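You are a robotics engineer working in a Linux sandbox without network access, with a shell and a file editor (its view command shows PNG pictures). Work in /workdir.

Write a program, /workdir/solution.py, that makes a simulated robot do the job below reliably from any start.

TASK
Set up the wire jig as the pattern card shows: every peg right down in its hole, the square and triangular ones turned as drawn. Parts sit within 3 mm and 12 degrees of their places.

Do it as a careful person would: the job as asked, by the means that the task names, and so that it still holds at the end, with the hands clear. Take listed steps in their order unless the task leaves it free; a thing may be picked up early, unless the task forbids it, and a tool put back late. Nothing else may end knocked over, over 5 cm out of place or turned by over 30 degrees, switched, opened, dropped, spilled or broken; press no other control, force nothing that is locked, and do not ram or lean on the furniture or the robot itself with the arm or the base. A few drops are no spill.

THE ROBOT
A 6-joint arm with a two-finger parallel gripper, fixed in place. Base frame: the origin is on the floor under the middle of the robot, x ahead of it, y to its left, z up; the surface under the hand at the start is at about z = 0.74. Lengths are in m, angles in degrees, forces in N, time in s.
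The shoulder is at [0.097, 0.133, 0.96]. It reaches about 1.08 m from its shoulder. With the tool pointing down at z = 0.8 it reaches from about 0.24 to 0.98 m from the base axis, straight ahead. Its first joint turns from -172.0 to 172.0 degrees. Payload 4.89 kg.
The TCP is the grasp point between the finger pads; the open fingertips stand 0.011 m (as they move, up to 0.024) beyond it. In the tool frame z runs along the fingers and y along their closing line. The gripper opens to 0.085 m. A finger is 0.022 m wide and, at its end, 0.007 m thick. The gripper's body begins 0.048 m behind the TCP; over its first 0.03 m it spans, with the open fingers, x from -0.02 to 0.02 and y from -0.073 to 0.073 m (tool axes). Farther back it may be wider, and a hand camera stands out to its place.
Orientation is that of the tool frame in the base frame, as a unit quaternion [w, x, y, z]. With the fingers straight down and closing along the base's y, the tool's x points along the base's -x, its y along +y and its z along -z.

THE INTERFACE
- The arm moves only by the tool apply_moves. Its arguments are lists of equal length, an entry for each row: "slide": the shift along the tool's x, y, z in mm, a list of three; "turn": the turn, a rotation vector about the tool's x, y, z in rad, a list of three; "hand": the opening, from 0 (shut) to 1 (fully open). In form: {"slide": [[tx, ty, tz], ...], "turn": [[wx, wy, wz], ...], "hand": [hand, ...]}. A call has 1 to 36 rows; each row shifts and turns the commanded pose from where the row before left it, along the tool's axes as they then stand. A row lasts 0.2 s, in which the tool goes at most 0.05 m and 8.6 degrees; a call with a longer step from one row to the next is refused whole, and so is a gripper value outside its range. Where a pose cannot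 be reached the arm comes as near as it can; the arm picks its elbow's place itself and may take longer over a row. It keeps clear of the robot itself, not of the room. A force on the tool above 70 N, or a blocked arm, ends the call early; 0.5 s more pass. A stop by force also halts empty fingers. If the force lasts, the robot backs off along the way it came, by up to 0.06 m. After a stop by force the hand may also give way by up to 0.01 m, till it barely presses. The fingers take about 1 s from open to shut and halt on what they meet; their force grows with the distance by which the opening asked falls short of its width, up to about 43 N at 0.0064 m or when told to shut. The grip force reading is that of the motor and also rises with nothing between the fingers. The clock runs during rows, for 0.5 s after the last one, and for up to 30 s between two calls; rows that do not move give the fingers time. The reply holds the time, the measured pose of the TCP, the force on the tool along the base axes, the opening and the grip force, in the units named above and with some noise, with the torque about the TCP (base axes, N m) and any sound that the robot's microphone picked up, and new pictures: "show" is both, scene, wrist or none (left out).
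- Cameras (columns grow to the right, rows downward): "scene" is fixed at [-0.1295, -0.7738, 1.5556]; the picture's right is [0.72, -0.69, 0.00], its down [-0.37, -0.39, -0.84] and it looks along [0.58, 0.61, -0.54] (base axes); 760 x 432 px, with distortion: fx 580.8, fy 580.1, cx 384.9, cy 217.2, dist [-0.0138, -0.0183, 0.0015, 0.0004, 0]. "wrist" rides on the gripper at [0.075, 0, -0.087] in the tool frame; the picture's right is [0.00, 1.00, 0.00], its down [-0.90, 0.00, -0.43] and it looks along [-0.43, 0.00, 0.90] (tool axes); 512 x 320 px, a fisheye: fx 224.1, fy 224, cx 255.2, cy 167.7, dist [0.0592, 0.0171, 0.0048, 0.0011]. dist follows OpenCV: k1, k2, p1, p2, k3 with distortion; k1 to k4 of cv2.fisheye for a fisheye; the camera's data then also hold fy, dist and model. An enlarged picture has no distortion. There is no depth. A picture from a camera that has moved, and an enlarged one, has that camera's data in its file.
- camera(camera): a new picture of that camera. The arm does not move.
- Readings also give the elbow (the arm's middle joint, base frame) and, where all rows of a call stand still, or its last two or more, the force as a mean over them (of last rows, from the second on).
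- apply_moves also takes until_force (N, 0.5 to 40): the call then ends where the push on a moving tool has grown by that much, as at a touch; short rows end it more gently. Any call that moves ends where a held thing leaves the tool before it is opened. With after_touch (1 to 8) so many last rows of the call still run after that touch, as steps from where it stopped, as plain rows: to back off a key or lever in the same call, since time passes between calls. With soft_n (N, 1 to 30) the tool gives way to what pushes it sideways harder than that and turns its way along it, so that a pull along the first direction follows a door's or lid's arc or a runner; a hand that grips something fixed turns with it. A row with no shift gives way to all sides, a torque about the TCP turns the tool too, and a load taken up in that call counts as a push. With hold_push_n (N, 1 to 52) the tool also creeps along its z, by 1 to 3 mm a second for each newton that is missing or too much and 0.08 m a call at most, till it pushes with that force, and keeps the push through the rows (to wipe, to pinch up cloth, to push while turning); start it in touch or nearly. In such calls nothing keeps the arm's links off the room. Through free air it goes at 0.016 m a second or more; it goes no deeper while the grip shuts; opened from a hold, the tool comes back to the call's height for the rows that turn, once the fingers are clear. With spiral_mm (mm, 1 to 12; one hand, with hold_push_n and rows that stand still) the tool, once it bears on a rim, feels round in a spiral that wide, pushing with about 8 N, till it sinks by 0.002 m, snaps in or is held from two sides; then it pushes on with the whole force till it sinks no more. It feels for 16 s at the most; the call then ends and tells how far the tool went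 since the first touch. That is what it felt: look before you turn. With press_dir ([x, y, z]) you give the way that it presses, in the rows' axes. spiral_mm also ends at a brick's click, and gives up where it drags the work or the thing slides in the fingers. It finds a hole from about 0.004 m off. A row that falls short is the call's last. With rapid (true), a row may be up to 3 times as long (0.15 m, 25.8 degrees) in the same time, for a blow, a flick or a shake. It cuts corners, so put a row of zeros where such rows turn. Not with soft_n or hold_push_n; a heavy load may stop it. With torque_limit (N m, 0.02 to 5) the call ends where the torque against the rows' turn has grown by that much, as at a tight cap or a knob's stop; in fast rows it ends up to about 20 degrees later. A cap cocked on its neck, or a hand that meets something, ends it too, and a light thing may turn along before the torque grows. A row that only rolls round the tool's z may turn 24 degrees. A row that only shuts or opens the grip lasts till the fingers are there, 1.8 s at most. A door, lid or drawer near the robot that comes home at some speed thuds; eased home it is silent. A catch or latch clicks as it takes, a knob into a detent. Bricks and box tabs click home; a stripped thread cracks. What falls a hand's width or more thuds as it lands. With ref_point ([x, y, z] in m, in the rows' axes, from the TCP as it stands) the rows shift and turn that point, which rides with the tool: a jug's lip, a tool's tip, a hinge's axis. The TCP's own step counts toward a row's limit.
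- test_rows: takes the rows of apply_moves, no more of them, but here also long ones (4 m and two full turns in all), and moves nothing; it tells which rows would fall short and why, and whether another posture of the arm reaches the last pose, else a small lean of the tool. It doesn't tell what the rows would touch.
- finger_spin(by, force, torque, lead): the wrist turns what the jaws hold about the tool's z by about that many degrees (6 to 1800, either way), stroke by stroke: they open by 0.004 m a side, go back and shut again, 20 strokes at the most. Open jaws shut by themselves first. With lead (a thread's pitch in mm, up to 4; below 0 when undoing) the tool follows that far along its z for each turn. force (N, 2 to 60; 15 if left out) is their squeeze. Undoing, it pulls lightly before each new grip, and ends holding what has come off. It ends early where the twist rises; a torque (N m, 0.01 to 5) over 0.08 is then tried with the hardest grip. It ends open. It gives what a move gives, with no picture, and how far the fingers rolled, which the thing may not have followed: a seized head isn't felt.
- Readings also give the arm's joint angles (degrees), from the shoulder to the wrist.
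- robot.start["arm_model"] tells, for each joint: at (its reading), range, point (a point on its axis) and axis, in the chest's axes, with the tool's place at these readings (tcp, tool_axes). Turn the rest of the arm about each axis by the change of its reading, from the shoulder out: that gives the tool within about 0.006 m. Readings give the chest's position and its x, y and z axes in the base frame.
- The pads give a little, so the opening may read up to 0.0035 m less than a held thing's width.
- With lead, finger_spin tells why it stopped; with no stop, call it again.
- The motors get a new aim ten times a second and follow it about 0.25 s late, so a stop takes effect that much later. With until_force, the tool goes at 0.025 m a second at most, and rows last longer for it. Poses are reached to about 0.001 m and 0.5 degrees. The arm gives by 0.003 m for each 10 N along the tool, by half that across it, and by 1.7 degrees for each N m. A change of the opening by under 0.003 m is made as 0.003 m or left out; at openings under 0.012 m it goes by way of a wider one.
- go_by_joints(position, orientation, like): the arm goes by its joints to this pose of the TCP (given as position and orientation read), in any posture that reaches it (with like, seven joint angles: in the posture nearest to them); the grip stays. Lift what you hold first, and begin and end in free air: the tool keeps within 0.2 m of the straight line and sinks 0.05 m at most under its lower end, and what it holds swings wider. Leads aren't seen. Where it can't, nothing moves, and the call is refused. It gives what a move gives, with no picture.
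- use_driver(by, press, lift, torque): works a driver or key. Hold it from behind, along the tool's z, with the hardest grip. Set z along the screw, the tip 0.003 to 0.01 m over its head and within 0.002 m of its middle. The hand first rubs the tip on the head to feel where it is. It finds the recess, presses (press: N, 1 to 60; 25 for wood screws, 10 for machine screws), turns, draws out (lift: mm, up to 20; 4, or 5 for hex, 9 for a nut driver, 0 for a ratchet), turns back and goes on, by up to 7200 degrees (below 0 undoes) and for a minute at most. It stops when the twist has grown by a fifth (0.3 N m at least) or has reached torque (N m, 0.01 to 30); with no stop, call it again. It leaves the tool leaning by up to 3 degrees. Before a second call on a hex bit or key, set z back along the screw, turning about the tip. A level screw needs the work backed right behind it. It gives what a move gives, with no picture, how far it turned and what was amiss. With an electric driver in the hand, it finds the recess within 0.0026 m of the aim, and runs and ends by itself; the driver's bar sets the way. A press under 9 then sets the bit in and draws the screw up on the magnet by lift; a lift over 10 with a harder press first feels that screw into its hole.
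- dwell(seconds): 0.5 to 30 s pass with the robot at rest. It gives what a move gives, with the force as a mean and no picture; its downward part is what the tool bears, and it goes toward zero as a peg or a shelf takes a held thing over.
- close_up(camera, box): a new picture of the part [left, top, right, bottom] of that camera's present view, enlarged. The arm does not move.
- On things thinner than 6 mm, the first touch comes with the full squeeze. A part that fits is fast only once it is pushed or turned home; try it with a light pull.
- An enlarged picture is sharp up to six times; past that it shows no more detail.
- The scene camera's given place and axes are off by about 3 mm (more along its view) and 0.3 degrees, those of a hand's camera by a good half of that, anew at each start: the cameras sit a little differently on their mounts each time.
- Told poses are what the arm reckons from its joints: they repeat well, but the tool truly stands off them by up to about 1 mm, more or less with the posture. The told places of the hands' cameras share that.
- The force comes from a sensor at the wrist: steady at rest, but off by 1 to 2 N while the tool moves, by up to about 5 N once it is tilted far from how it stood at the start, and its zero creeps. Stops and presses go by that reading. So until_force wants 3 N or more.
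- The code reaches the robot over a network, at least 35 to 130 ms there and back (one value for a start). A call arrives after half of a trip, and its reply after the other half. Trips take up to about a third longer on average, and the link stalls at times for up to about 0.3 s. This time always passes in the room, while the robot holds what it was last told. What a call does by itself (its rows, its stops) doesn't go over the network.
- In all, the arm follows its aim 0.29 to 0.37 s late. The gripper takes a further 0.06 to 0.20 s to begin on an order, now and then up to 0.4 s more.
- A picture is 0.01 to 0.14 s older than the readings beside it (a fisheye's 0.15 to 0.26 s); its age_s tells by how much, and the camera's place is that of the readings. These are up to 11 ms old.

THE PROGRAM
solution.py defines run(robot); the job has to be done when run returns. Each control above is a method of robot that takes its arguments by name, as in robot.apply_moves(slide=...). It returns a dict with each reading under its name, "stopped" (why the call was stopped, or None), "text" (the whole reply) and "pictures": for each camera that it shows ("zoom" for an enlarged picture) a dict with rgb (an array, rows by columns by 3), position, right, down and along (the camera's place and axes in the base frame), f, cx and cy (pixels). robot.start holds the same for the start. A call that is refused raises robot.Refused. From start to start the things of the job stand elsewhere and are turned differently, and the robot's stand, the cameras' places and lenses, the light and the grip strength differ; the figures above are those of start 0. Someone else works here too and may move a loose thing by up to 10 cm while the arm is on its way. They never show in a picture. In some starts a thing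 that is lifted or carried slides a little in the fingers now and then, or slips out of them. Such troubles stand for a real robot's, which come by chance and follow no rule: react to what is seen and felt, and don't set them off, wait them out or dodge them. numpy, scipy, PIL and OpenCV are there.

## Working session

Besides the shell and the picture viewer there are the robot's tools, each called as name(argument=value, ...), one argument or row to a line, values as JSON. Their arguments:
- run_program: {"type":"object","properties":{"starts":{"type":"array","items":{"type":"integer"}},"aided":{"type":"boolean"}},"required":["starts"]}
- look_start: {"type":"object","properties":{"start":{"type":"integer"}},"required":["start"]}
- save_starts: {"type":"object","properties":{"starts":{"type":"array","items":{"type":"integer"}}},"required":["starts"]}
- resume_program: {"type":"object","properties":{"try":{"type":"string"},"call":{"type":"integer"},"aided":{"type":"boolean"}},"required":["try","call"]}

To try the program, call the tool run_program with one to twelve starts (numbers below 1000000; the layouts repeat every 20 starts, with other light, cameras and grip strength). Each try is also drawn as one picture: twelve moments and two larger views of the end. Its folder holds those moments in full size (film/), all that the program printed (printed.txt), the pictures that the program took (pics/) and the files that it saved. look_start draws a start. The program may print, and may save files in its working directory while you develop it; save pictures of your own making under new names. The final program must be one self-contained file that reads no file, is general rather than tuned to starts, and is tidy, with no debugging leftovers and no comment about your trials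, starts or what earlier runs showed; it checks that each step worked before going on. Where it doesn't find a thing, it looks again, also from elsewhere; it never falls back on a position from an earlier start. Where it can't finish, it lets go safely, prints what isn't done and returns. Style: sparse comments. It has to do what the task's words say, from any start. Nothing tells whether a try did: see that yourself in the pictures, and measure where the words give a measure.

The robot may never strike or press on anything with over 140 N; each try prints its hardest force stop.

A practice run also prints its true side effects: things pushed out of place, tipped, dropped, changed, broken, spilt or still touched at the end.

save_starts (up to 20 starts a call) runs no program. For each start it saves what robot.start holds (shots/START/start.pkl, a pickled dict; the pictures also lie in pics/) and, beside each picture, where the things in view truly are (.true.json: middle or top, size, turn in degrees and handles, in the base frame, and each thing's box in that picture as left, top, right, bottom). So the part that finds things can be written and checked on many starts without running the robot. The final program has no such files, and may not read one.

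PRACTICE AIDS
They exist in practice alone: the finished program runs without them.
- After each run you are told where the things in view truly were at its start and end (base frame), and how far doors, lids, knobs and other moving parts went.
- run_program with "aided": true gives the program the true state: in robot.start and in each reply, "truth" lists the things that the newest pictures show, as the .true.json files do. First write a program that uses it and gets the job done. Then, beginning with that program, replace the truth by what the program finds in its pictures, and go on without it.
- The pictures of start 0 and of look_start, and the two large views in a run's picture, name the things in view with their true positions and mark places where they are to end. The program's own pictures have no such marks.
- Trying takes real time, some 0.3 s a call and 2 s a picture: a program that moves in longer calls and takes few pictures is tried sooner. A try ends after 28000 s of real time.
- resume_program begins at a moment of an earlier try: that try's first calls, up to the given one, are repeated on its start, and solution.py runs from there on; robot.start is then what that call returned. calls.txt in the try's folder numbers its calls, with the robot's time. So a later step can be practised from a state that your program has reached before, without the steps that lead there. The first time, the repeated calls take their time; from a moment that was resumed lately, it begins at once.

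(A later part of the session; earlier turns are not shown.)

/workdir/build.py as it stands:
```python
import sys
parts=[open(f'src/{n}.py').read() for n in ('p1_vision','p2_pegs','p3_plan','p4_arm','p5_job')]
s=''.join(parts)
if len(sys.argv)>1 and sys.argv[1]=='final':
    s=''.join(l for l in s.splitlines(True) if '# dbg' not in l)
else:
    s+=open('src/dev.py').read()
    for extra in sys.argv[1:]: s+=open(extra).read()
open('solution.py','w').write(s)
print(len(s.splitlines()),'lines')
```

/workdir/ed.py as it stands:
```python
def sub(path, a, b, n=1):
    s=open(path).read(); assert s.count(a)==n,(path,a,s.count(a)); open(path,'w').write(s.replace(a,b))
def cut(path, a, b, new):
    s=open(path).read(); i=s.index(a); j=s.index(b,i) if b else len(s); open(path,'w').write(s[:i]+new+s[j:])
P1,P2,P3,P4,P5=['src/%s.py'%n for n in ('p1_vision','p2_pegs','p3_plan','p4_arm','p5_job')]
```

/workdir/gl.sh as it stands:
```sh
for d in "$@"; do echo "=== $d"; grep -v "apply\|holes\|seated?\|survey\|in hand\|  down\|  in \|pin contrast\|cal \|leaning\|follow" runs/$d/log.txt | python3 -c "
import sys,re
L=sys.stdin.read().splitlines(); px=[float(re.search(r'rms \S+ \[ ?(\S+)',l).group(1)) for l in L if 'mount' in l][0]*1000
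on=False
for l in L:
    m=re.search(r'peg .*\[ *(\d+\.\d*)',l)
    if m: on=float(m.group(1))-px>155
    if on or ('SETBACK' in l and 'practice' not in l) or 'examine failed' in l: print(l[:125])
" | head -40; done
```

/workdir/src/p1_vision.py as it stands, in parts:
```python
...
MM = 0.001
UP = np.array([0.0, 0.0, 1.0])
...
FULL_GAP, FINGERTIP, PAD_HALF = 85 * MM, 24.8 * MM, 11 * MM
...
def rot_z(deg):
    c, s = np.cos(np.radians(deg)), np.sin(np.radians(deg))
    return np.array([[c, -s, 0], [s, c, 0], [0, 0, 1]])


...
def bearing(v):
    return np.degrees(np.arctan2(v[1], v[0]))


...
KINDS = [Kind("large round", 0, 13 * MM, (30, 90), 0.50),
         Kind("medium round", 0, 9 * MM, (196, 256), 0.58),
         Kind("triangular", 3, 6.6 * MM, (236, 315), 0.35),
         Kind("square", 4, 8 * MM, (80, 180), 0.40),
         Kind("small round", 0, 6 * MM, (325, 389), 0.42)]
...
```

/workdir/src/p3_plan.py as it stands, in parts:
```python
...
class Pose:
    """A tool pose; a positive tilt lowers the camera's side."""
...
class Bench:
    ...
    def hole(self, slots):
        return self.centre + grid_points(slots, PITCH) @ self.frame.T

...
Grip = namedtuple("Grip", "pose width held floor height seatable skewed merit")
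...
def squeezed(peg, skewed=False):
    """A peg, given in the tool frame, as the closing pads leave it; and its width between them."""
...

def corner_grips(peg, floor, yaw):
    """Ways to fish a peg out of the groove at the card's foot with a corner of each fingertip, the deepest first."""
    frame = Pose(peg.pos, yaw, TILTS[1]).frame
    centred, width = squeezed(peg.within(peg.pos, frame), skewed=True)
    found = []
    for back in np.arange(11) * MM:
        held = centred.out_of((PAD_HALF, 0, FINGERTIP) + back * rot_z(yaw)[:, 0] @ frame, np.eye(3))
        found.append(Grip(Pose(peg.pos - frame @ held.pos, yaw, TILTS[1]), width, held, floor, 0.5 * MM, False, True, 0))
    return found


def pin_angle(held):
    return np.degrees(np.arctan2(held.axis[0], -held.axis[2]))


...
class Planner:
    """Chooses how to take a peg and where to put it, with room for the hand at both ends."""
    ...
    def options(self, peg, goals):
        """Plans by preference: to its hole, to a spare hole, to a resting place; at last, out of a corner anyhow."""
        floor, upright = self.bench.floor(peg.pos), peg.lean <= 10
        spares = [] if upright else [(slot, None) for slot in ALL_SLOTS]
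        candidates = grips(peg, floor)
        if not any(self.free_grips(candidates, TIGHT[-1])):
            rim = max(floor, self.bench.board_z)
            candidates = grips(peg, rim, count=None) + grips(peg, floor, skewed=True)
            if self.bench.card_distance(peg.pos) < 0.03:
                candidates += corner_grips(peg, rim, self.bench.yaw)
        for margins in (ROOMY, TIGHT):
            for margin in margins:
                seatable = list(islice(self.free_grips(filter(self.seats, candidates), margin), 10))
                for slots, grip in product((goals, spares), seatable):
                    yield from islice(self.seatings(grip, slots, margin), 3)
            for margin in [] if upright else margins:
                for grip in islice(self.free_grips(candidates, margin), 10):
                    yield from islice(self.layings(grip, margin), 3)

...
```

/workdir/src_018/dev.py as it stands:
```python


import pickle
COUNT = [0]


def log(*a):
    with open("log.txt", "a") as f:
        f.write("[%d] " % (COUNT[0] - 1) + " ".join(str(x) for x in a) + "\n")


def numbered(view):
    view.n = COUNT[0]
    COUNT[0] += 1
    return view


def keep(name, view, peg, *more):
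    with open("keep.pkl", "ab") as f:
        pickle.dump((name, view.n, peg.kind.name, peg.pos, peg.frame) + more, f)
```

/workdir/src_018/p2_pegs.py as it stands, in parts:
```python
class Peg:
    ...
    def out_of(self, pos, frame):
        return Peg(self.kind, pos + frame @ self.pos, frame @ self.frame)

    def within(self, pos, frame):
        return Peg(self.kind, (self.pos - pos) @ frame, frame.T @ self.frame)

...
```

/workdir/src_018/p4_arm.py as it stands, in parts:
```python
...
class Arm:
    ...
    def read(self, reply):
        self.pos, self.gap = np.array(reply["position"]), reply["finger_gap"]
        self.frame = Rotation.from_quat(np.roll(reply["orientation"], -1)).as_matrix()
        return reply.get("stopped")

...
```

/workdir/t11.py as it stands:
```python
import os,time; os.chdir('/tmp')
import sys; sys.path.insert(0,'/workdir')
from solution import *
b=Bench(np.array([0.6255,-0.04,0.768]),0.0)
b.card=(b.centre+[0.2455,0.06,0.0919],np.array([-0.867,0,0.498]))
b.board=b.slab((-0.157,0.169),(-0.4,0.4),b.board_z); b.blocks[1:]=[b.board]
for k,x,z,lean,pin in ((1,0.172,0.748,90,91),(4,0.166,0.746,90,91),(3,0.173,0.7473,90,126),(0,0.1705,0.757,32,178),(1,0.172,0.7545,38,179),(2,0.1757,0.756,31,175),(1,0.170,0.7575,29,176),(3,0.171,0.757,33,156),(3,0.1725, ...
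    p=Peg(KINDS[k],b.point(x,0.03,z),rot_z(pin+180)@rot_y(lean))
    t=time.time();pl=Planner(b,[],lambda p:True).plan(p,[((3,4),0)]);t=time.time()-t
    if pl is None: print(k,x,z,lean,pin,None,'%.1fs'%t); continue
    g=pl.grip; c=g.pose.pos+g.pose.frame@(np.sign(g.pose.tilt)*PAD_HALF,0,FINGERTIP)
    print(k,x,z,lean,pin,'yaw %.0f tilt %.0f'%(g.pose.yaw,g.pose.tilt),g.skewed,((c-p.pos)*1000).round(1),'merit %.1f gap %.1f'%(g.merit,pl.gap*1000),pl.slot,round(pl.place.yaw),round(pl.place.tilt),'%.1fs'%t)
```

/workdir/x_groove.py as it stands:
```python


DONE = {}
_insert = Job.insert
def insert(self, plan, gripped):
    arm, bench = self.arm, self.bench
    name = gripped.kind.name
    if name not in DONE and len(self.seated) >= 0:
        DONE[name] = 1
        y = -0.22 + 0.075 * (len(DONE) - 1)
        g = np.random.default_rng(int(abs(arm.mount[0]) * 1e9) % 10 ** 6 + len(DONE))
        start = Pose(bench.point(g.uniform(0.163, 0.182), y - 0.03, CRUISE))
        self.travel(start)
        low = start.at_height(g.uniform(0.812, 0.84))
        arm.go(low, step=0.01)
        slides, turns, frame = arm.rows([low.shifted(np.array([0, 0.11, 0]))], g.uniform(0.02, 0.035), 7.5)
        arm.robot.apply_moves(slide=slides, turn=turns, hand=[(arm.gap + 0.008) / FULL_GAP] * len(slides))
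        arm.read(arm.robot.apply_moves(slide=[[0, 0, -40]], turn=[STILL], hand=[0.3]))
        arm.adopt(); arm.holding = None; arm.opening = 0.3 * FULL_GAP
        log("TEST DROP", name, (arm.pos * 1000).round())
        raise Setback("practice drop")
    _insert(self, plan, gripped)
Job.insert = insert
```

run_program(
  starts=[81,82,83,84],
)

```text
start 81: the program ran to its end; ended at 1524 s after 971 calls; force stops 0; side effects: none; picture: runs/020_start81/film.png
truly, at the start (base frame, m): large round peg middle [0.625, -0.26, 0.769], turned -90.0 degrees; medium round peg middle [0.625, 0.13, 0.769], turned -90.0 degrees; medium round peg middle [0.68, -0.21, 0.769], turned -90.0 degrees; medium round peg middle [0.57, 0.23, 0.769], turned -90.0 degrees; square peg middle [0.579, 0.086, 0.767], turned 41.0 degrees; square peg middle [0.641, -0.38, 0.767], turned 7.0 degrees; triangular peg middle [0.622, 0.178, 0.769], turned -60.0 degrees; small round peg middle [0.57, -0.21, 0.769], turned -90.0 degrees; small round peg middle [0.68, 0.13, 0.769], turned -90.0 degrees; small round peg middle [0.57, -0.26, 0.769], turned -90.0 degrees; small round peg middle [0.57, 0.18, 0.769], turned -90.0 degrees; small round peg middle [0.68, -0.26, 0.769], turned -90.0 degrees; small round peg middle [0.625, 0.23, 0.769], turned -90.0 degrees; steel peg plate middle [0.625, -0.04, 0.76], turned -90.0 degrees; grey project board middle [0.625, -0.04, 0.752], turned -90.0 degrees
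truly, at the end (base frame, m): large round peg middle [0.625, -0.04, 0.773], turned -17.0 degrees; medium round peg middle [0.679, -0.04, 0.773], turned -59.0 degrees; medium round peg middle [0.607, -0.094, 0.773], turned -90.0 degrees; medium round peg middle [0.607, 0.014, 0.773], turned 12.0 degrees; square peg middle [0.661, -0.004, 0.773], turned 0.0 degrees; square peg middle [0.661, -0.076, 0.773], turned 90.0 degrees; triangular peg middle [0.573, -0.043, 0.773], turned 31.0 degrees; small round peg middle [0.571, -0.076, 0.773], turned -90.0 degrees; small round peg middle [0.679, 0.032, 0.773], turned -91.0 degrees; small round peg middle [0.643, -0.112, 0.773], turned -90.0 degrees; small round peg middle [0.643, 0.032, 0.773], turned -90.0 degrees; small round peg middle [0.679, -0.112, 0.773], turned -90.0 degrees; small round peg middle [0.794, 0.002, 0.746], turned -4.0 degrees; steel peg plate middle [0.625, -0.04, 0.76], turned -90.0 degrees; grey project board middle [0.625, -0.04, 0.752], turned -90.0 degrees; pattern card middle [0.904, -0.018, 0.873], turned -90.0 degrees
Setback: practice drop
Setback: practice drop
Setback: practice drop
Setback: practice drop
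Setback: the fingers did not close on the peg
Setback: practice drop
Not done: no peg in C1

start 82: the program ran to its end; ended at 746 s after 552 calls; force stops 0; side effects: none; picture: runs/020_start82/film.png
truly, at the start (base frame, m): large round peg middle [0.725, -0.36, 0.769], turned -90.0 degrees; medium round peg middle [0.725, 0.03, 0.769], turned -90.0 degrees; medium round peg middle [0.858, -0.267, 0.767], turned 81.0 degrees; medium round peg middle [0.67, 0.13, 0.769], turned -90.0 degrees; square peg middle [0.67, 0.03, 0.769], turned -45.0 degrees; square peg middle [0.754, -0.451, 0.767], turned 72.0 degrees; triangular peg middle [0.722, 0.079, 0.769], turned -60.0 degrees; small round peg middle [0.67, -0.31, 0.769], turned -90.0 degrees; small round peg middle [0.78, 0.03, 0.769], turned -90.0 degrees; small round peg middle [0.67, -0.36, 0.769], turned -90.0 degrees; small round peg middle [0.67, 0.08, 0.769], turned -90.0 degrees; small round peg middle [0.78, -0.36, 0.769], turned -90.0 degrees; small round peg middle [0.725, 0.13, 0.769], turned -90.0 degrees; steel peg plate middle [0.725, -0.14, 0.76], turned -90.0 degrees; grey project board middle [0.725, -0.14, 0.752], turned -90.0 degrees
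truly, at the end (base frame, m): large round peg middle [0.725, -0.139, 0.773], turned -88.0 degrees; medium round peg middle [0.707, -0.193, 0.773], turned -60.0 degrees; medium round peg middle [0.707, -0.085, 0.773], turned 80.0 degrees; medium round peg middle [0.779, -0.139, 0.773], turned -90.0 degrees; square peg middle [0.761, -0.104, 0.773], turned -90.0 degrees; square peg middle [0.761, -0.176, 0.773], turned -178.0 degrees; triangular peg middle [0.668, -0.139, 0.773], turned -92.0 degrees; small round peg middle [0.671, -0.175, 0.773], turned -60.0 degrees; small round peg middle [0.671, -0.103, 0.773], turned -94.0 degrees; small round peg middle [0.743, -0.211, 0.773], turned -90.0 degrees; small round peg middle [0.743, -0.067, 0.773], turned -90.0 degrees; small round peg middle [0.779, -0.211, 0.773], turned -90.0 degrees; small round peg middle [0.779, -0.067, 0.773], turned -91.0 degrees; steel peg plate middle [0.725, -0.14, 0.76], turned -90.0 degrees; grey project board middle [0.725, -0.14, 0.752], turned -90.0 degrees; pattern card middle [0.997, -0.14, 0.873], turned -90.0 degrees
Setback: the arm did not get where it was sent
Setback: practice drop
Setback: practice drop
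Setback: practice drop
Setback: practice drop
Done: all 13 pegs are in their holes.

start 83: the program ran to its end; ended at 1319 s after 816 calls; force stops 0; side effects: none; picture: runs/020_start83/film.png
truly, at the start (base frame, m): large round peg middle [0.675, -0.31, 0.769], turned -90.0 degrees; medium round peg middle [0.675, 0.08, 0.769], turned -90.0 degrees; medium round peg middle [0.73, -0.26, 0.769], turned -90.0 degrees; medium round peg middle [0.62, 0.18, 0.769], turned -90.0 degrees; square peg middle [0.62, 0.08, 0.769], turned -45.0 degrees; square peg middle [0.666, -0.417, 0.767], turned 158.0 degrees; triangular peg middle [0.672, 0.129, 0.769], turned -60.0 degrees; small round peg middle [0.62, -0.26, 0.769], turned -90.0 degrees; small round peg middle [0.73, 0.08, 0.769], turned -90.0 degrees; small round peg middle [0.62, -0.31, 0.769], turned -90.0 degrees; small round peg middle [0.62, 0.13, 0.769], turned -90.0 degrees; small round peg middle [0.73, -0.31, 0.769], turned -90.0 degrees; small round peg middle [0.675, 0.18, 0.769], turned -90.0 degrees
truly, at the end (base frame, m): large round peg middle [0.675, -0.09, 0.773], turned 168.0 degrees; medium round peg middle [0.657, -0.036, 0.773], turned -59.0 degrees; medium round peg middle [0.657, -0.144, 0.773], turned -90.0 degrees; medium round peg middle [0.729, -0.09, 0.773], turned -83.0 degrees; square peg middle [0.711, -0.054, 0.773], turned -89.0 degrees; square peg middle [0.85, -0.315, 0.748], turned 178.0 degrees; triangular peg middle [0.623, -0.087, 0.773], turned 150.0 degrees; small round peg middle [0.621, -0.126, 0.773], turned -61.0 degrees; small round peg middle [0.729, -0.018, 0.773], turned -90.0 degrees; small round peg middle [0.693,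 -0.162, 0.773], turned -90.0 degrees; small round peg middle [0.693, -0.018, 0.773], turned -90.0 degrees; small round peg middle [0.729, -0.162, 0.773], turned -90.0 degrees; small round peg middle [0.848, -0.04, 0.75], turned -92.0 degrees; steel peg plate middle [0.675, -0.09, 0.76], turned -90.0 degrees; grey project board middle [0.675, -0.09, 0.752], turned -90.0 degrees; pattern card middle [0.954, -0.088, 0.873], turned -90.0 degrees
Setback: practice drop
Setback: practice drop
Setback: practice drop
Setback: the fingers did not close on the peg
Setback: practice drop
Setback: practice drop
Setback: the fingers did not close on the peg
Not done: no peg in G6, C1

start 84: the program ran to its end; ended at 1208 s after 811 calls; force stops 0; side effects: none; picture: runs/020_start84/film.png
truly, at the start (base frame, m): large round peg middle [0.625, -0.26, 0.769], turned -90.0 degrees; medium round peg middle [0.625, 0.13, 0.769], turned -90.0 degrees; medium round peg middle [0.765, -0.154, 0.767], turned 57.0 degrees; medium round peg middle [0.57, 0.23, 0.769], turned -90.0 degrees; square peg middle [0.57, 0.13, 0.769], turned -45.0 degrees; square peg middle [0.625, -0.31, 0.769], turned -45.0 degrees; triangular peg middle [0.622, 0.179, 0.769], turned -60.0 degrees; small round peg middle [0.57, -0.21, 0.769], turned -90.0 degrees; small round peg middle [0.68, 0.13, 0.769], turned -90.0 degrees; small round peg middle [0.57, -0.26, 0.769], turned -90.0 degrees; small round peg middle [0.57, 0.18, 0.769], turned -90.0 degrees; small round peg middle [0.68, -0.26, 0.769], turned -90.0 degrees; small round peg middle [0.625, 0.23, 0.769], turned -90.0 degrees
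truly, at the end (base frame, m): large round peg middle [0.625, -0.039, 0.773], turned 29.0 degrees; medium round peg middle [0.679, -0.039, 0.773], turned -60.0 degrees; medium round peg middle [0.847, -0.27, 0.749], turned -144.0 degrees; medium round peg middle [0.607, 0.015, 0.773], turned -90.0 degrees; square peg middle [0.661, -0.003, 0.773], turned -90.0 degrees; square peg middle [0.661, -0.075, 0.773], turned -90.0 degrees; triangular peg middle [0.795, -0.11, 0.753], turned -94.0 degrees; small round peg middle [0.571, -0.075, 0.773], turned -90.0 degrees; small round peg middle [0.679, 0.033, 0.773], turned -90.0 degrees; small round peg middle [0.643, -0.111, 0.773], turned -90.0 degrees; small round peg middle [0.643, 0.033, 0.773], turned -90.0 degrees; small round peg middle [0.679, -0.111, 0.773], turned -90.0 degrees; small round peg middle [0.801, 0.026, 0.746], turned -173.0 degrees; steel peg plate middle [0.625, -0.04, 0.76], turned -90.0 degrees; grey project board middle [0.625, -0.04, 0.752], turned -90.0 degrees; pattern card middle [0.904, -0.037, 0.873], turned -90.0 degrees
Setback: the medium round peg is not where it was seen
Setback: practice drop
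Setback: practice drop
Setback: practice drop
Setback: the hand met something on its way
Setback: practice drop
Setback: the fingers did not close on the peg
Setback: practice drop
Setback: the fingers did not close on the peg
Setback: the peg has left the fingers
Setback: the fingers did not close on the peg
Setback: the peg has left the fingers
Setback: the hand met something on its way
Setback: the fingers did not close on the peg
Setback: the peg has left the fingers
Setback: the fingers did not close on the peg
Not done: no peg in H3, E1, C1
```

```bash
cd /workdir && sed -i 's/head -40/head -44/' gl.sh && bash gl.sh 020_start81 020_start83 020_start84 | cut -c1-110; echo; grep -B6 -A3 "did not get where" runs/020_start82/log.txt | cut -c1-150
```

```text
=== 020_start81
[19] peg square [ 796.8 -281.5  758.5] lean 0.0 pin -13 face 5.3 agree 0.99
[19]   plan grip yaw 5 tilt 0 place yaw 45 tilt 0 G6 gap 28.0
[19]   grip gap 16.1 of 16.0 [-2.8  0.  18.6]
[21]   spiral [ 0.86 -1.7   0.51]
[37] peg large round [ 797.  -201.1  756.8] lean 33.6 pin -167 face -11.1 agree 0.99
[37]   plan grip yaw 13 tilt 0 place yaw 90 tilt 34 E4 gap 38.0
[37]   grip gap 25.5 of 26.0 [-5.9 -0.  25.6]
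[39]   spiral [ 1.84 -1.18  0.28]
[76] peg triangular [793.8 -54.6 753.8] lean 56.2 pin -64 face 159.5 agree 1.00
[76]   plan grip yaw 0 tilt 40 place yaw 0 tilt 0 None gap 41.7
[76]   floor felt at -3.3
[76]   grip gap 0.0 of 29.7 [ 2.6 -0.3 31.1]
[76] SETBACK the fingers did not close on the peg
[93] peg small round [793.3  -1.1 744.4] lean 90.0 pin 89 face 98.7 agree 0.72
[93]   no plan
[96] peg small round [793.3  -1.4 744.9] lean 90.1 pin 87 face 92.2 agree 0.79
[96]   no plan
[124]   examine failed 0 [True, True] None
[127] peg triangular [796.7 -51.2 752.2] lean 83.0 pin -74 face -177.4 agree 1.00
[127]   no plan
[130] peg small round [793.2  -1.4 744.8] lean 90.1 pin 86 face 70.6 agree 0.73
[130]   no plan
[133] peg small round [793.1  -1.3 744.5] lean 90.1 pin 88 face 72.5 agree 0.78
[133]   no plan
[135] peg triangular [797.2 -50.8 751.6] lean 82.8 pin -74 face -177.5 agree 0.89
[135]   no plan
[144] peg small round [793.4  -1.4 744.6] lean 90.1 pin 86 face 93.9 agree 0.80
[144]   no plan
[146] peg triangular [797.  -50.7 751.8] lean 82.7 pin -74 face -177.5 agree 0.91
[146]   no plan
[149] peg small round [793.1  -1.2 744.7] lean 90.1 pin 88 face 97.7 agree 0.69
[149]   no plan
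[152] peg small round [793.2  -1.2 744.2] lean 90.0 pin 88 face 65.9 agree 0.78
[152]   no plan
[154]   examine failed 0 [True, True] None
[157] peg triangular [797.  -51.  751.6] lean 82.5 pin -74 face -177.7 agree 1.00
[157]   no plan
[160] peg small round [793.   -1.6 745.1] lean 90.1 pin 87 face 73.4 agree 0.70
[160]   no plan
[169] peg small round [793.4  -1.5 744.5] lean 90.1 pin 86 face 98.2 agree 0.81
[169]   no plan
[171] peg triangular [797.6 -51.9 749.5] lean 86.2 pin -77 face -174.0 agree 0.82
[171]   no plan
[174] peg small round [793.1  -1.5 745.5] lean 90.1 pin 89 face 101.4 agree 0.70
=== 020_start83
[20] peg square [ 850.9 -312.3  748.4] lean 90.9 pin -90 face -11.5 agree 0.90
[20]   no plan
[28] peg large round [ 844.2 -269.3  763.1] lean 26.6 pin 145 face 0.8 agree 0.91
[28]   no plan
[36] peg medium round [ 847.4 -179.6  758.4] lean 31.3 pin -148 face 61.6 agree 0.80
[36]   plan grip yaw -0 tilt 40 place yaw -90 tilt 0 None gap 34.5
[36]   floor felt at -3.9
[36]   grip gap 0.0 of 22.5 [ 7.   0.1 28.8]
[36] SETBACK the fingers did not close on the peg
[61] peg medium round [ 845.  -168.3  749.5] lean 90.0 pin -93 face -59.1 agree 0.57
[61]   no plan
[85] peg small round [851.9 -41.6 753.2] lean 123.1 pin 9 face 8.2 agree 0.92
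[85]   no plan
[112] peg large round [ 848.4 -265.7  757.4] lean 37.5 pin -173 face -5.2 agree 0.95
[112]   plan grip yaw -0 tilt 40 place yaw -90 tilt 0 None gap 34.9
[112]   floor felt at -4.2
[112]   grip gap 25.1 of 27.4 [ 4.4  0.  29.6]
[121] peg square [ 851.  -312.6  748.6] lean 90.1 pin -92 face -19.9 agree 0.86
[121]   no plan
[124] peg medium round [ 845.9 -168.5  749.2] lean 90.0 pin -92 face -77.1 agree 0.62
[124]   plan grip yaw -0 tilt 40 place yaw 0 tilt 0 None gap 41.7
[124]   floor felt at 1.4
[124]   grip gap 0.0 of 29.7 [ 3.6  4.6 31.2]
[124] SETBACK the fingers did not close on the peg
[133] peg small round [851.6 -41.5 753.7] lean 123.5 pin 11 face -12.3 agree 0.91
[133]   no plan
[136] peg square [ 851.9 -313.4  747. ] lean 90.0 pin -92 face -3.9 agree 0.88
[136]   no plan
[139] peg medium round [ 849.3 -170.8  748.7] lean 90.0 pin -95 face -24.5 agree 0.80
[139]   plan grip yaw -0 tilt 40 place yaw 0 tilt 0 None gap 42.0
[139]   floor felt at -1.7
[139]   grip gap 20.1 of 30.0 [ 3.4  4.4 30.5]
[148] peg small round [851.9 -41.5 753.2] lean 122.4 pin 12 face 33.2 agree 0.87
[148]   no plan
[151] peg square [ 851.1 -312.8  749.1] lean 90.1 pin -92 face -16.3 agree 0.91
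[151]   no plan
[160] peg small round [852.  -41.3 752.7] lean 122.3 pin 12 face -71.4 agree 0.92
[160]   no plan
[163] peg square [ 851.3 -312.8  748.1] lean 90.1 pin -92 face -13.2 agree 0.92
[163]   no plan
[166] peg small round [852.1 -41.1 752.4] lean 121.3 pin 12 face 26.3 agree 0.88
[166]   no plan
[169] peg square [ 851.3 -313.   748.5] lean 90.1 pin -92 face -13.8 agree 0.92
[169]   no plan
=== 020_start84
[13]   examine failed 0 [True, False] None
[15] SETBACK the medium round peg is not where it was seen
[37] peg large round [ 795.  -212.4  757.9] lean 30.1 pin -174 face -8.3 agree 0.99
[37]   plan grip yaw 6 tilt 0 place yaw 90 tilt 30 E4 gap 38.0
[37]   grip gap 25.5 of 26.0 [-5.9 -0.  24.2]
[39]   spiral [ 0.77 -2.1  -0.07]
[60] peg triangular [ 800.8 -114.8  756.4] lean 55.4 pin -114 face 142.3 agree 0.83
[60]   plan grip yaw -0 tilt 40 place yaw 0 tilt 0 None gap 40.8
[60]   floor felt at -1.9
[60]   grip gap 3.6 of 28.8 [ 4.1  0.3 30. ]
[60] SETBACK the hand met something on its way
[77] peg square [794.4 -34.7 748.2] lean 88.6 pin -83 face 12.9 agree 0.89
[77]   plan grip yaw -0 tilt 40 place yaw 0 tilt 0 None gap 42.5
[77]   floor felt at 0.6
[77]   grip gap 0.0 of 30.5 [ 4.3  4.1 29.9]
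[77] SETBACK the fingers did not close on the peg
[99] peg small round [799.1  31.1 743.7] lean 89.9 pin -82 face 108.4 agree 0.91
[99]   no plan
[102] peg small round [798.4  31.  745.3] lean 90.1 pin -83 face -91.2 agree 0.91
[102]   plan grip yaw -0 tilt 40 place yaw 0 tilt 0 None gap 37.4
[102]   floor felt at -0.4
[102]   grip gap 0.0 of 29.9 [ 5.1  4.4 30.6]
[102] SETBACK the fingers did not close on the peg
[111] peg triangular [ 799.7 -115.7  752.8] lean 50.2 pin -180 face 1.6 agree 0.85
[111]   plan grip yaw -0 tilt 40 place yaw -90 tilt 0 None gap 33.6
[111]   floor felt at -3.6
[111]   grip gap 5.2 of 21.6 [ 3.3 -0.1 30.9]
[111] SETBACK the peg has left the fingers
[144] peg square [795.4 -44.  748.1] lean 90.0 pin -73 face 4.5 agree 0.70
[144]   plan grip yaw -0 tilt 40 place yaw 0 tilt 0 None gap 37.8
[144]   floor felt at -2.0
[144]   grip gap 20.0 of 30.3 [ 6.6  3.5 27.9]
[153] peg small round [799.   31.  745.5] lean 89.9 pin -84 face 113.8 agree 0.90
[153]   no plan
[156] peg small round [799.2  30.9 745.3] lean 90.1 pin -83 face -94.8 agree 0.84
[156]   plan grip yaw -0 tilt 40 place yaw 0 tilt 0 None gap 37.4
[156]   floor felt at 1.4
[156]   grip gap 0.0 of 29.9 [ 3.2  4.4 31.3]
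[156] SETBACK the fingers did not close on the peg
[165] peg triangular [ 799.8 -114.6  752.3] lean 49.9 pin 179 face 2.4 agree 0.85
[165]   plan grip yaw -0 tilt 40 place yaw -90 tilt 0 None gap 33.7
[165]   floor felt at -3.3
[165]   grip gap 6.5 of 21.7 [ 3.3 -0.1 30.7]
[165] SETBACK the peg has left the fingers

[13]    apply 13 {'until_force': 5} [ 856.7 -267.6  786. ] 0.03 [-0.2, 0.6, 0.0] None
[13]    apply 1 {} [ 856.7 -267.6  786. ] 0.0175 [0.1, 0.3, 0.1] None
[13]   grip gap 17.5 of 18.0 [ 0.   0.  14.7]
[13]    apply 5 {} [ 856.6 -267.5  846.9] 0.0175 [-0.7, 0.0, -0.7] None
[13]    apply 5 {} [ 893.8 -381.   846.6] 0.0175 [0.3, 0.3, 0.5] None
[13]    apply 1 {} [ 893.7 -383.2  846.6] 0.0175 [-0.8, 0.7, -0.4] None
[13] SETBACK the arm did not get where it was sent
[13]    apply 13 {} [ 604.2 -129.8  847.6] 0.0175 [0.8, -0.4, -0.3] None
[13]    apply 11 {'until_force': 5} [ 604.1 -129.9  796.2] 0.0175 [0.0, 0.0, -0.6] None
[13]    apply 12 {'until_force': 5} [ 604.5 -129.9  786.2] 0.0175 [-0.1, -0.5, -0.1] stopped in row 8: the force on the tool changed by as much a
```

```bash
cd /workdir && python3 - <<'EOF'
from ed import *
cut(P3, "def corner_grips", "def pin_angle", '''def corner_grips(peg, floor, yaw):
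    """Ways to fish a peg out of the groove at the card's foot with a corner of each fingertip, the deepest first."""
    found = []
    for tilt, back in product((40, 34, 28), np.arange(11) * MM):
        frame = Pose(peg.pos, yaw, tilt).frame
        centred, width = squeezed(peg.within(peg.pos, frame), skewed=True)
        held = centred.out_of((PAD_HALF, 0, FINGERTIP) + back * rot_z(yaw)[:, 0] @ frame, np.eye(3))
        found.append(Grip(Pose(peg.pos - frame @ held.pos, yaw, tilt), width, held, floor, 0.5 * MM, False, True, 0))
    return found


''')
s=open('t11.py').read()
s=s.replace("pl=Planner(b,[],","pl=Planner(b,[Peg(KINDS[0],b.hole((3,4))+UP*0.01),Peg(KINDS[1],b.hole((6,4))+UP*0.01),Peg(KINDS[3],b.hole((5,2))+UP*0.01)],").replace("((1,0.172","((4,0.168,0.7445,90,89),(2,0.1715,0.752,83,-74),(1,0.172")
open('t11.py','w').write(s)
EOF
python3 build.py x_groove.py && OMP_NUM_THREADS=1 python3 t11.py | head -8
```

```text
1344 lines
4 0.168 0.7445 90 89 yaw 0 tilt 28 True [-10.    4.7   0. ] merit 0.0 gap 41.6 None 0 0 0.1s
2 0.1715 0.752 83 -74 yaw 0 tilt 34 True [-7.  -2.9  0. ] merit 0.0 gap 43.5 None 0 0 0.3s
1 0.172 0.748 90 91 yaw 0 tilt 28 True [-10.    4.7   0. ] merit 0.0 gap 41.6 None 0 0 0.5s
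4 0.166 0.746 90 91 yaw 0 tilt 28 True [-7.   4.7  0. ] merit 0.0 gap 41.6 None 0 0 0.1s
3 0.173 0.7473 90 126 yaw 0 tilt 28 True [-10.    1.7   0. ] merit 0.0 gap 35.7 None 0 0 0.8s
0 0.1705 0.757 32 178 yaw -2 tilt 0 False [-3.   0.1  1.2] merit 11.0 gap 38.0 (0, 0) -90 32 0.2s
1 0.172 0.7545 38 179 yaw -1 tilt 0 False [-3.   0.1  1.2] merit 10.3 gap 30.0 (0, 0) -90 38 0.1s
2 0.1757 0.756 31 175 yaw 0 tilt 34 True [-8.  -0.4  0. ] merit 0.0 gap 34.2 None 90 0 0.3s
```

```bash
cd /workdir && python3 - <<'EOF'
from ed import *
cut(P3, "def corner_grips", "def pin_angle", '''def corner_grips(peg, floor, normal):
    """Ways to fish a peg out of the groove at the card's foot with a corner of each fingertip, the deepest first."""
    found, yaw = [], bearing(-normal)
    for tilt, back in product((40, 34, 28), np.arange(10) * MM):
        frame = Pose(peg.pos, yaw, tilt).frame
        centred, width = squeezed(peg.within(peg.pos, frame), skewed=True)
        held = centred.out_of((PAD_HALF, 0, FINGERTIP) - back * normal @ frame, np.eye(3))
        pose = Pose(peg.pos - frame @ held.pos, yaw, tilt)
        found.append(Grip(pose, width, held, floor, 0.5 * MM, seatable=False, skewed=True, merit=0))
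    return found


''')
sub(P3, "corner_grips(peg, rim, self.bench.yaw)", "corner_grips(peg, rim, self.bench.card[1])")
EOF
python3 build.py x_groove.py && OMP_NUM_THREADS=1 python3 t11.py | head -8; grep -B12 "not where it was seen" runs/020_start84/log.txt | cut -c1-200;  grep -A3 "not where it was seen" runs/020_start84/log.txt | cut -c1-100; grep survey runs/020_start84/log.txt | head -2 | cut -c1-150
```

```text
1345 lines
4 0.168 0.7445 90 89 yaw -0 tilt 28 True [-6.9  4.7  4. ] merit 0.0 gap 41.6 None 0 0 0.1s
2 0.1715 0.752 83 -74 yaw -0 tilt 34 True [-5.2 -2.9  3. ] merit 0.0 gap 43.5 None 0 0 0.3s
1 0.172 0.748 90 91 yaw -0 tilt 34 True [-6.9  4.7  4. ] merit 0.0 gap 41.6 None 0 0 0.4s
4 0.166 0.746 90 91 yaw -0 tilt 34 True [-7.8  4.7  4.5] merit 0.0 gap 41.6 None 0 0 0.1s
3 0.173 0.7473 90 126 yaw -0 tilt 34 True [-7.8  1.7  4.5] merit 0.0 gap 40.2 None 0 0 0.3s
0 0.1705 0.757 32 178 yaw -2 tilt 0 False [-3.   0.1  1.2] merit 11.0 gap 38.0 (0, 0) -90 32 0.2s
1 0.172 0.7545 38 179 yaw -1 tilt 0 False [-3.   0.1  1.2] merit 10.3 gap 30.0 (0, 0) -90 38 0.2s
2 0.1757 0.756 31 175 yaw -0 tilt 34 True [-6.1 -0.4  3.5] merit 0.0 gap 34.2 None 90 0 0.3s
[8] card pitch 0.025546990278805276
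[8] card [0.24463215 0.06100442 0.0921443 ] [-8.65857629e-01  1.17236424e-04  5.00290469e-01] 13
[8]    apply 9 {} [ 663.9  230.6 1032.7] 0.0853 [0.2, -0.3, -0.5] None
[9]    apply 9 {} [ 663.3  -39.8 1031.8] 0.0853 [-0.1, 0.2, -0.2] None
[10]    apply 9 {} [ 662.6 -310.4 1031.9] 0.0853 [0.3, 0.0, -0.5] None
[11] chart [[[168.0, 406.0], [-159.0, -398.0]], [[80.0, -292.0], [-77.0, -149.0]], [[79.0, 148.0], [-78.0, 293.0]]]
[11] survey 13 [('me', 767, -157), ('la', 624, -259), ('me', 568, 231), ('me', 624, 129), ('tr', 623, 180), ('sq', 624, -309), ('sq', 568, 129), ('sm', 623, 231), ('sm', 568, -259), ('sm', 568, 180), 
[11]    apply 10 {} [784.7 -77.  848.8] 0.0853 [0.3, 0.0, -0.1] None
[12]    apply 4 {} [ 784.8 -157.2  848.6] 0.0853 [0.5, 0.2, -0.3] None
[13]   examine failed 0 [True, False] None
[13]    apply 12 {} [ 697.5 -112.9  849.1] 0.0853 [0.7, 0.1, 0.1] None
[14]    apply 4 {} [ 772.6 -140.   848.6] 0.0853 [-0.4, 0.2, 0.0] None
[15] SETBACK the medium round peg is not where it was seen
[15] SETBACK the medium round peg is not where it was seen
[15]    apply 12 {} [ 663.2  -39.7 1038.9] 0.0853 [0.4, -0.1, -0.3] None
[16] plate holes 70 63
[16] follow [-0.23  0.08  0.  ] -0.01
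[11] survey 13 [('me', 767, -157), ('la', 624, -259), ('me', 568, 231), ('me', 624, 129), ('tr', 623, 180), ('sq', 624, -309), ('sq', 568, 129), ('sm'
[19] survey 13 [('me', 747, -242), ('la', 624, -259), ('me', 568, 230), ('me', 624, 128), ('tr', 623, 180), ('sq', 624, -309), ('sq', 568, 129), ('sm'
```

run_program(
  starts=[81,85,90],
)

```text
start 81: the program ran to its end; ended at 1100 s after 761 calls; force stops 0; side effects: none; picture: runs/021_start81/film.png
truly, at the start (base frame, m): large round peg middle [0.625, -0.26, 0.769], turned -90.0 degrees; medium round peg middle [0.625, 0.13, 0.769], turned -90.0 degrees; medium round peg middle [0.68, -0.21, 0.769], turned -90.0 degrees; medium round peg middle [0.57, 0.23, 0.769], turned -90.0 degrees; square peg middle [0.579, 0.086, 0.767], turned 41.0 degrees; square peg middle [0.641, -0.38, 0.767], turned 7.0 degrees; triangular peg middle [0.622, 0.178, 0.769], turned -60.0 degrees; small round peg middle [0.57, -0.21, 0.769], turned -90.0 degrees; small round peg middle [0.68, 0.13, 0.769], turned -90.0 degrees; small round peg middle [0.57, -0.26, 0.769], turned -90.0 degrees; small round peg middle [0.57, 0.18, 0.769], turned -90.0 degrees; small round peg middle [0.68, -0.26, 0.769], turned -90.0 degrees; small round peg middle [0.625, 0.23, 0.769], turned -90.0 degrees; steel peg plate middle [0.625, -0.04, 0.76], turned -90.0 degrees; grey project board middle [0.625, -0.04, 0.752], turned -90.0 degrees
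truly, at the end (base frame, m): large round peg middle [0.623, -0.04, 0.773], turned -175.0 degrees; medium round peg middle [0.677, -0.04, 0.773], turned -59.0 degrees; medium round peg middle [0.605, -0.094, 0.773], turned -90.0 degrees; medium round peg middle [0.605, 0.014, 0.773], turned -146.0 degrees; square peg middle [0.659, -0.004, 0.773], turned 1.0 degrees; square peg middle [0.82, -0.244, 0.748], turned -82.0 degrees; triangular peg middle [0.566, -0.04, 0.773], turned -90.0 degrees; small round peg middle [0.569, -0.076, 0.773], turned -60.0 degrees; small round peg middle [0.677, 0.032, 0.773], turned -79.0 degrees; small round peg middle [0.641, -0.112, 0.773], turned -90.0 degrees; small round peg middle [0.641, 0.032, 0.773], turned -90.0 degrees; small round peg middle [0.677, -0.112, 0.773], turned -90.0 degrees; small round peg middle [0.798, 0.049, 0.746], turned -179.0 degrees; steel peg plate middle [0.623, -0.04, 0.76], turned -90.0 degrees; grey project board middle [0.624, -0.04, 0.752], turned -90.0 degrees; pattern card middle [0.901, -0.018, 0.873], turned -89.0 degrees
Setback: practice drop
Setback: practice drop
Setback: practice drop
Setback: practice drop
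Setback: practice drop
Setback: the fingers did not close on the peg
Setback: the fingers did not close on the peg
Setback: the fingers did not close on the peg
Setback: the fingers did not close on the peg
Setback: the fingers did not close on the peg
Setback: the fingers did not close on the peg
Setback: the fingers did not close on the peg
Not done: no peg in G6, C1

start 85: the program ran to its end; ended at 1322 s after 901 calls; force stops 0; side effects: none; picture: runs/021_start85/film.png
truly, at the start (base frame, m): large round peg middle [0.625, -0.26, 0.769], turned -90.0 degrees; medium round peg middle [0.625, 0.13, 0.769], turned -90.0 degrees; medium round peg middle [0.753, -0.217, 0.767], turned -134.0 degrees; medium round peg middle [0.57, 0.23, 0.769], turned -90.0 degrees; square peg middle [0.57, 0.13, 0.769], turned -45.0 degrees; square peg middle [0.625, -0.31, 0.769], turned -45.0 degrees; triangular peg middle [0.622, 0.178, 0.769], turned -60.0 degrees; small round peg middle [0.596, -0.179, 0.767], turned 75.0 degrees; small round peg middle [0.68, 0.13, 0.769], turned -90.0 degrees; small round peg middle [0.57, -0.26, 0.769], turned -90.0 degrees; small round peg middle [0.57, 0.18, 0.769], turned -90.0 degrees; small round peg middle [0.68, -0.26, 0.769], turned -90.0 degrees; small round peg middle [0.625, 0.23, 0.769], turned -90.0 degrees
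truly, at the end (base frame, m): large round peg middle [0.625, -0.039, 0.773], turned -53.0 degrees; medium round peg middle [0.679, -0.04, 0.773], turned -60.0 degrees; medium round peg middle [0.806, -0.285, 0.755], turned -134.0 degrees; medium round peg middle [0.607, 0.014, 0.773], turned -91.0 degrees; square peg middle [0.66, -0.076, 0.773], turned -1.0 degrees; square peg middle [0.661, -0.004, 0.773], turned 0.0 degrees; triangular peg middle [0.572, -0.042, 0.773], turned 30.0 degrees; small round peg middle [0.795, -0.196, 0.746], turned -1.0 degrees; small round peg middle [0.57, -0.004, 0.773], turned -90.0 degrees; small round peg middle [0.642, -0.112, 0.773], turned -90.0 degrees; small round peg middle [0.679, 0.032, 0.773], turned -90.0 degrees; small round peg middle [0.679, -0.112, 0.773], turned -90.0 degrees; small round peg middle [0.643, 0.032, 0.773], turned -90.0 degrees; steel peg plate middle [0.625, -0.04, 0.76], turned -90.0 degrees; grey project board middle [0.625, -0.04, 0.752], turned -90.0 degrees; pattern card middle [0.897, -0.04, 0.873], turned -90.0 degrees
Setback: practice drop
Setback: practice drop
Setback: the fingers did not close on the peg
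Setback: practice drop
Setback: practice drop
Setback: the fingers did not close on the peg
Setback: practice drop
Setback: the fingers did not close on the peg
Setback: the fingers did not close on the peg
Setback: the fingers did not close on the peg
Setback: the fingers did not close on the peg
Setback: the triangular peg is not where it was seen
Setback: the fingers did not close on the peg
Setback: the fingers did not close on the peg
Setback: the fingers did not close on the peg
Setback: the fingers did not close on the peg
Setback: the fingers did not close on the peg
Setback: the fingers did not close on the peg
Not done: no peg in H3, G1

start 90: the program ran to its end; ended at 1038 s after 732 calls; force stops 0; side effects: none; picture: runs/021_start90/film.png
truly, at the start (base frame, m): large round peg middle [0.625, -0.26, 0.769], turned -90.0 degrees; medium round peg middle [0.625, 0.13, 0.769], turned -90.0 degrees; medium round peg middle [0.737, -0.199, 0.767], turned -3.0 degrees; medium round peg middle [0.57, 0.23, 0.769], turned -90.0 degrees; square peg middle [0.57, 0.13, 0.769], turned -45.0 degrees; square peg middle [0.621, -0.355, 0.767], turned 124.0 degrees; triangular peg middle [0.622, 0.178, 0.769], turned -60.0 degrees; small round peg middle [0.57, -0.21, 0.769], turned -90.0 degrees; small round peg middle [0.68, 0.13, 0.769], turned -90.0 degrees; small round peg middle [0.57, -0.26, 0.769], turned -90.0 degrees; small round peg middle [0.57, 0.18, 0.769], turned -90.0 degrees; small round peg middle [0.68, -0.26, 0.769], turned -90.0 degrees; small round peg middle [0.625, 0.23, 0.769], turned -90.0 degrees
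truly, at the end (base frame, m): large round peg middle [0.625, -0.04, 0.773], turned -173.0 degrees; medium round peg middle [0.679, -0.039, 0.773], turned -60.0 degrees; medium round peg middle [0.607, 0.015, 0.773], turned -90.0 degrees; square peg middle [0.661, -0.003, 0.773], turned -90.0 degrees; square peg middle [0.661, -0.075, 0.773], turned 0.0 degrees; triangular peg middle [0.795, -0.043, 0.753], turned -90.0 degrees; small round peg middle [0.571, -0.075, 0.773], turned -90.0 degrees; small round peg middle [0.571, -0.003, 0.773], turned -89.0 degrees; small round peg middle [0.643, -0.111, 0.773], turned -90.0 degrees; small round peg middle [0.643, 0.033, 0.773], turned -90.0 degrees; small round peg middle [0.679, -0.111, 0.773], turned -90.0 degrees; small round peg middle [0.679, 0.033, 0.773], turned -75.0 degrees; steel peg plate middle [0.625, -0.04, 0.76], turned -90.0 degrees; grey project board middle [0.625, -0.04, 0.752], turned -90.0 degrees; pattern card middle [0.904, -0.028, 0.873], turned -90.0 degrees
Setback: practice drop
Setback: practice drop
Setback: practice drop
Setback: practice drop
Setback: the hand met something on its way
Setback: practice drop
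Setback: the peg has left the fingers
Setback: the peg has left the fingers
Setback: the peg has left the fingers
Setback: the hand met something on its way
Setback: the hand met something on its way
Setback: the hand met something on its way
Not done: no peg in H3, E1
```

```bash
cd /workdir && sed -i 's/head -44/awk "!s[substr(\\$0,index(\\$0,\\" \\"),30)]++" | head -22/' gl.sh && bash gl.sh 021_start81 021_start85 021_start90 | cut -c1-105
```

```text
=== 021_start81
[32] peg large round [ 795.5 -197.9  756.9] lean 29.2 pin -8 face -179.6 agree 0.95
[32]   plan grip yaw -8 tilt 0 place yaw -90 tilt -29 E4 gap 38.0
[32]   floor felt at -1.6
[32]   grip gap 25.9 of 26.0 [-5.6  0.  19.2]
[34]   spiral [-0.68 -0.49  0.1 ]
[45] peg medium round [ 794.2 -144.8  751.4] lean 61.0 pin 60 face -130.3 agree 0.92
[45]   plan grip yaw 1 tilt 40 place yaw 0 tilt 0 None gap 39.4
[45]   floor felt at -3.7
[45]   grip gap 21.3 of 27.4 [ 9.3 -0.9 25.6]
[88] peg small round [792.7  49.7 744.5] lean 90.0 pin -98 face 84.0 agree 0.70
[88]   no plan
[91] peg small round [792.8  49.7 744.9] lean 89.9 pin -99 face 83.1 agree 0.80
[91]   floor felt at -1.3
[91]   grip gap 0.0 of 29.9 [ 9.8  4.2 28.3]
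[91] SETBACK the fingers did not close on the peg
[126] peg small round [796.7  55.4 744.2] lean 90.0 pin -89 face 161.7 agree 0.78
[126]   floor felt at -1.9
[126]   grip gap 0.0 of 29.5 [ 7.3  4.7 33. ]
[135] peg small round [796.8  55.2 745.1] lean 90.0 pin -89 face 127.0 agree 0.85
[138] peg small round [796.7  55.1 744.9] lean 90.0 pin -90 face 131.4 agree 0.80
[138]   floor felt at -1.2
[138]   grip gap 0.0 of 29.6 [ 6.7  4.7 33.7]
=== 021_start85
[26] peg small round [ 792.9 -188.4  746.3] lean 90.1 pin -90 face -95.9 agree 0.59
[26]   plan grip yaw -0 tilt 40 place yaw 0 tilt 0 None gap 41.5
[26]   floor felt at -0.3
[26]   grip gap 0.0 of 29.5 [ 8.7  4.7 30.4]
[26] SETBACK the fingers did not close on the peg
[38] peg large round [ 792.9 -138.8  760.4] lean 12.9 pin -179 face 1.9 agree 0.98
[38]   plan grip yaw 1 tilt 0 place yaw 0 tilt 13 E4 gap 38.0
[38]   grip gap 25.5 of 26.0 [-5.7  0.  17.5]
[62] peg triangular [795.8 -50.2 751.9] lean 92.6 pin -91 face -177.7 agree 0.94
[62]   plan grip yaw -1 tilt 0 place yaw 0 tilt 0 None gap 41.9
[62]   grip gap 19.9 of 29.9 [-5.5  4.6 28. ]
[119] peg triangular [796.1 -55.1 751.5] lean 94.2 pin -92 face -176.4 agree 0.93
[119]   plan grip yaw -2 tilt 0 place yaw 0 tilt 0 None gap 37.6
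[119]   grip gap 20.4 of 30.1 [-6.1  4.4 26.8]
[128] peg small round [ 792.9 -189.   745.9] lean 90.1 pin -92 face -100.8 agree 0.61
[128]   floor felt at -0.8
[128]   grip gap 0.0 of 29.6 [ 9.3  4.7 30.8]
[137] peg triangular [795.7 -60.4 752.3] lean 91.2 pin -91 face -179.6 agree 0.95
[137]   floor felt at -2.0
[137]   grip gap 21.3 of 29.7 [-6.3  4.7 24.9]
[146] peg triangular [796.4 -66.1 751.2] lean 96.0 pin -92 face -174.7 agree 0.92
[146]   no plan
=== 021_start90
[25] peg square [ 798.6 -192.2  754.9] lean 45.7 pin -124 face 108.0 agree 0.87
[25]   plan grip yaw 0 tilt 40 place yaw 0 tilt 0 None gap 36.4
[25]   floor felt at -2.6
[25]   grip gap 19.2 of 24.4 [ 9.2  0.  28.8]
[41] peg large round [ 794.2 -129.8  759.2] lean 21.0 pin 178 face 4.1 agree 0.93
[41]   plan grip yaw -2 tilt 0 place yaw -90 tilt 21 E4 gap 37.9
[41]   grip gap 25.5 of 25.9 [-6.2 -0.  21.6]
[43]   spiral [ 0.09 -1.87  0.13]
[64] peg triangular [799.7 -51.  755.3] lean 41.8 pin -138 face -1.0 agree 0.84
[64]   plan grip yaw 0 tilt 34 place yaw 90 tilt 0 None gap 39.3
[64]   floor felt at -3.0
[64]   grip gap 2.1 of 27.3 [ 6.2  0.1 32.7]
[64] SETBACK the hand met something on its way
[85] peg small round [797.3  16.4 759.4] lean 0.4 pin 26 face -1.5 agree 0.85
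[85]   plan grip yaw 0 tilt 0 place yaw 15 tilt 0 A7 gap 24.0
[85]   grip gap 12.3 of 12.0 [-6.2  0.  26. ]
[116] peg triangular [801.8 -50.3 752.2] lean 50.0 pin -179 face 0.2 agree 0.81
[116]   floor felt at -3.3
[116]   grip gap 6.0 of 21.8 [ 7.3  0.  32.2]
[116] SETBACK the peg has left the fingers
[125] peg triangular [801.5 -48.4 753.3] lean 50.7 pin 179 face 0.3 agree 0.82
[125]   floor felt at -2.2
```

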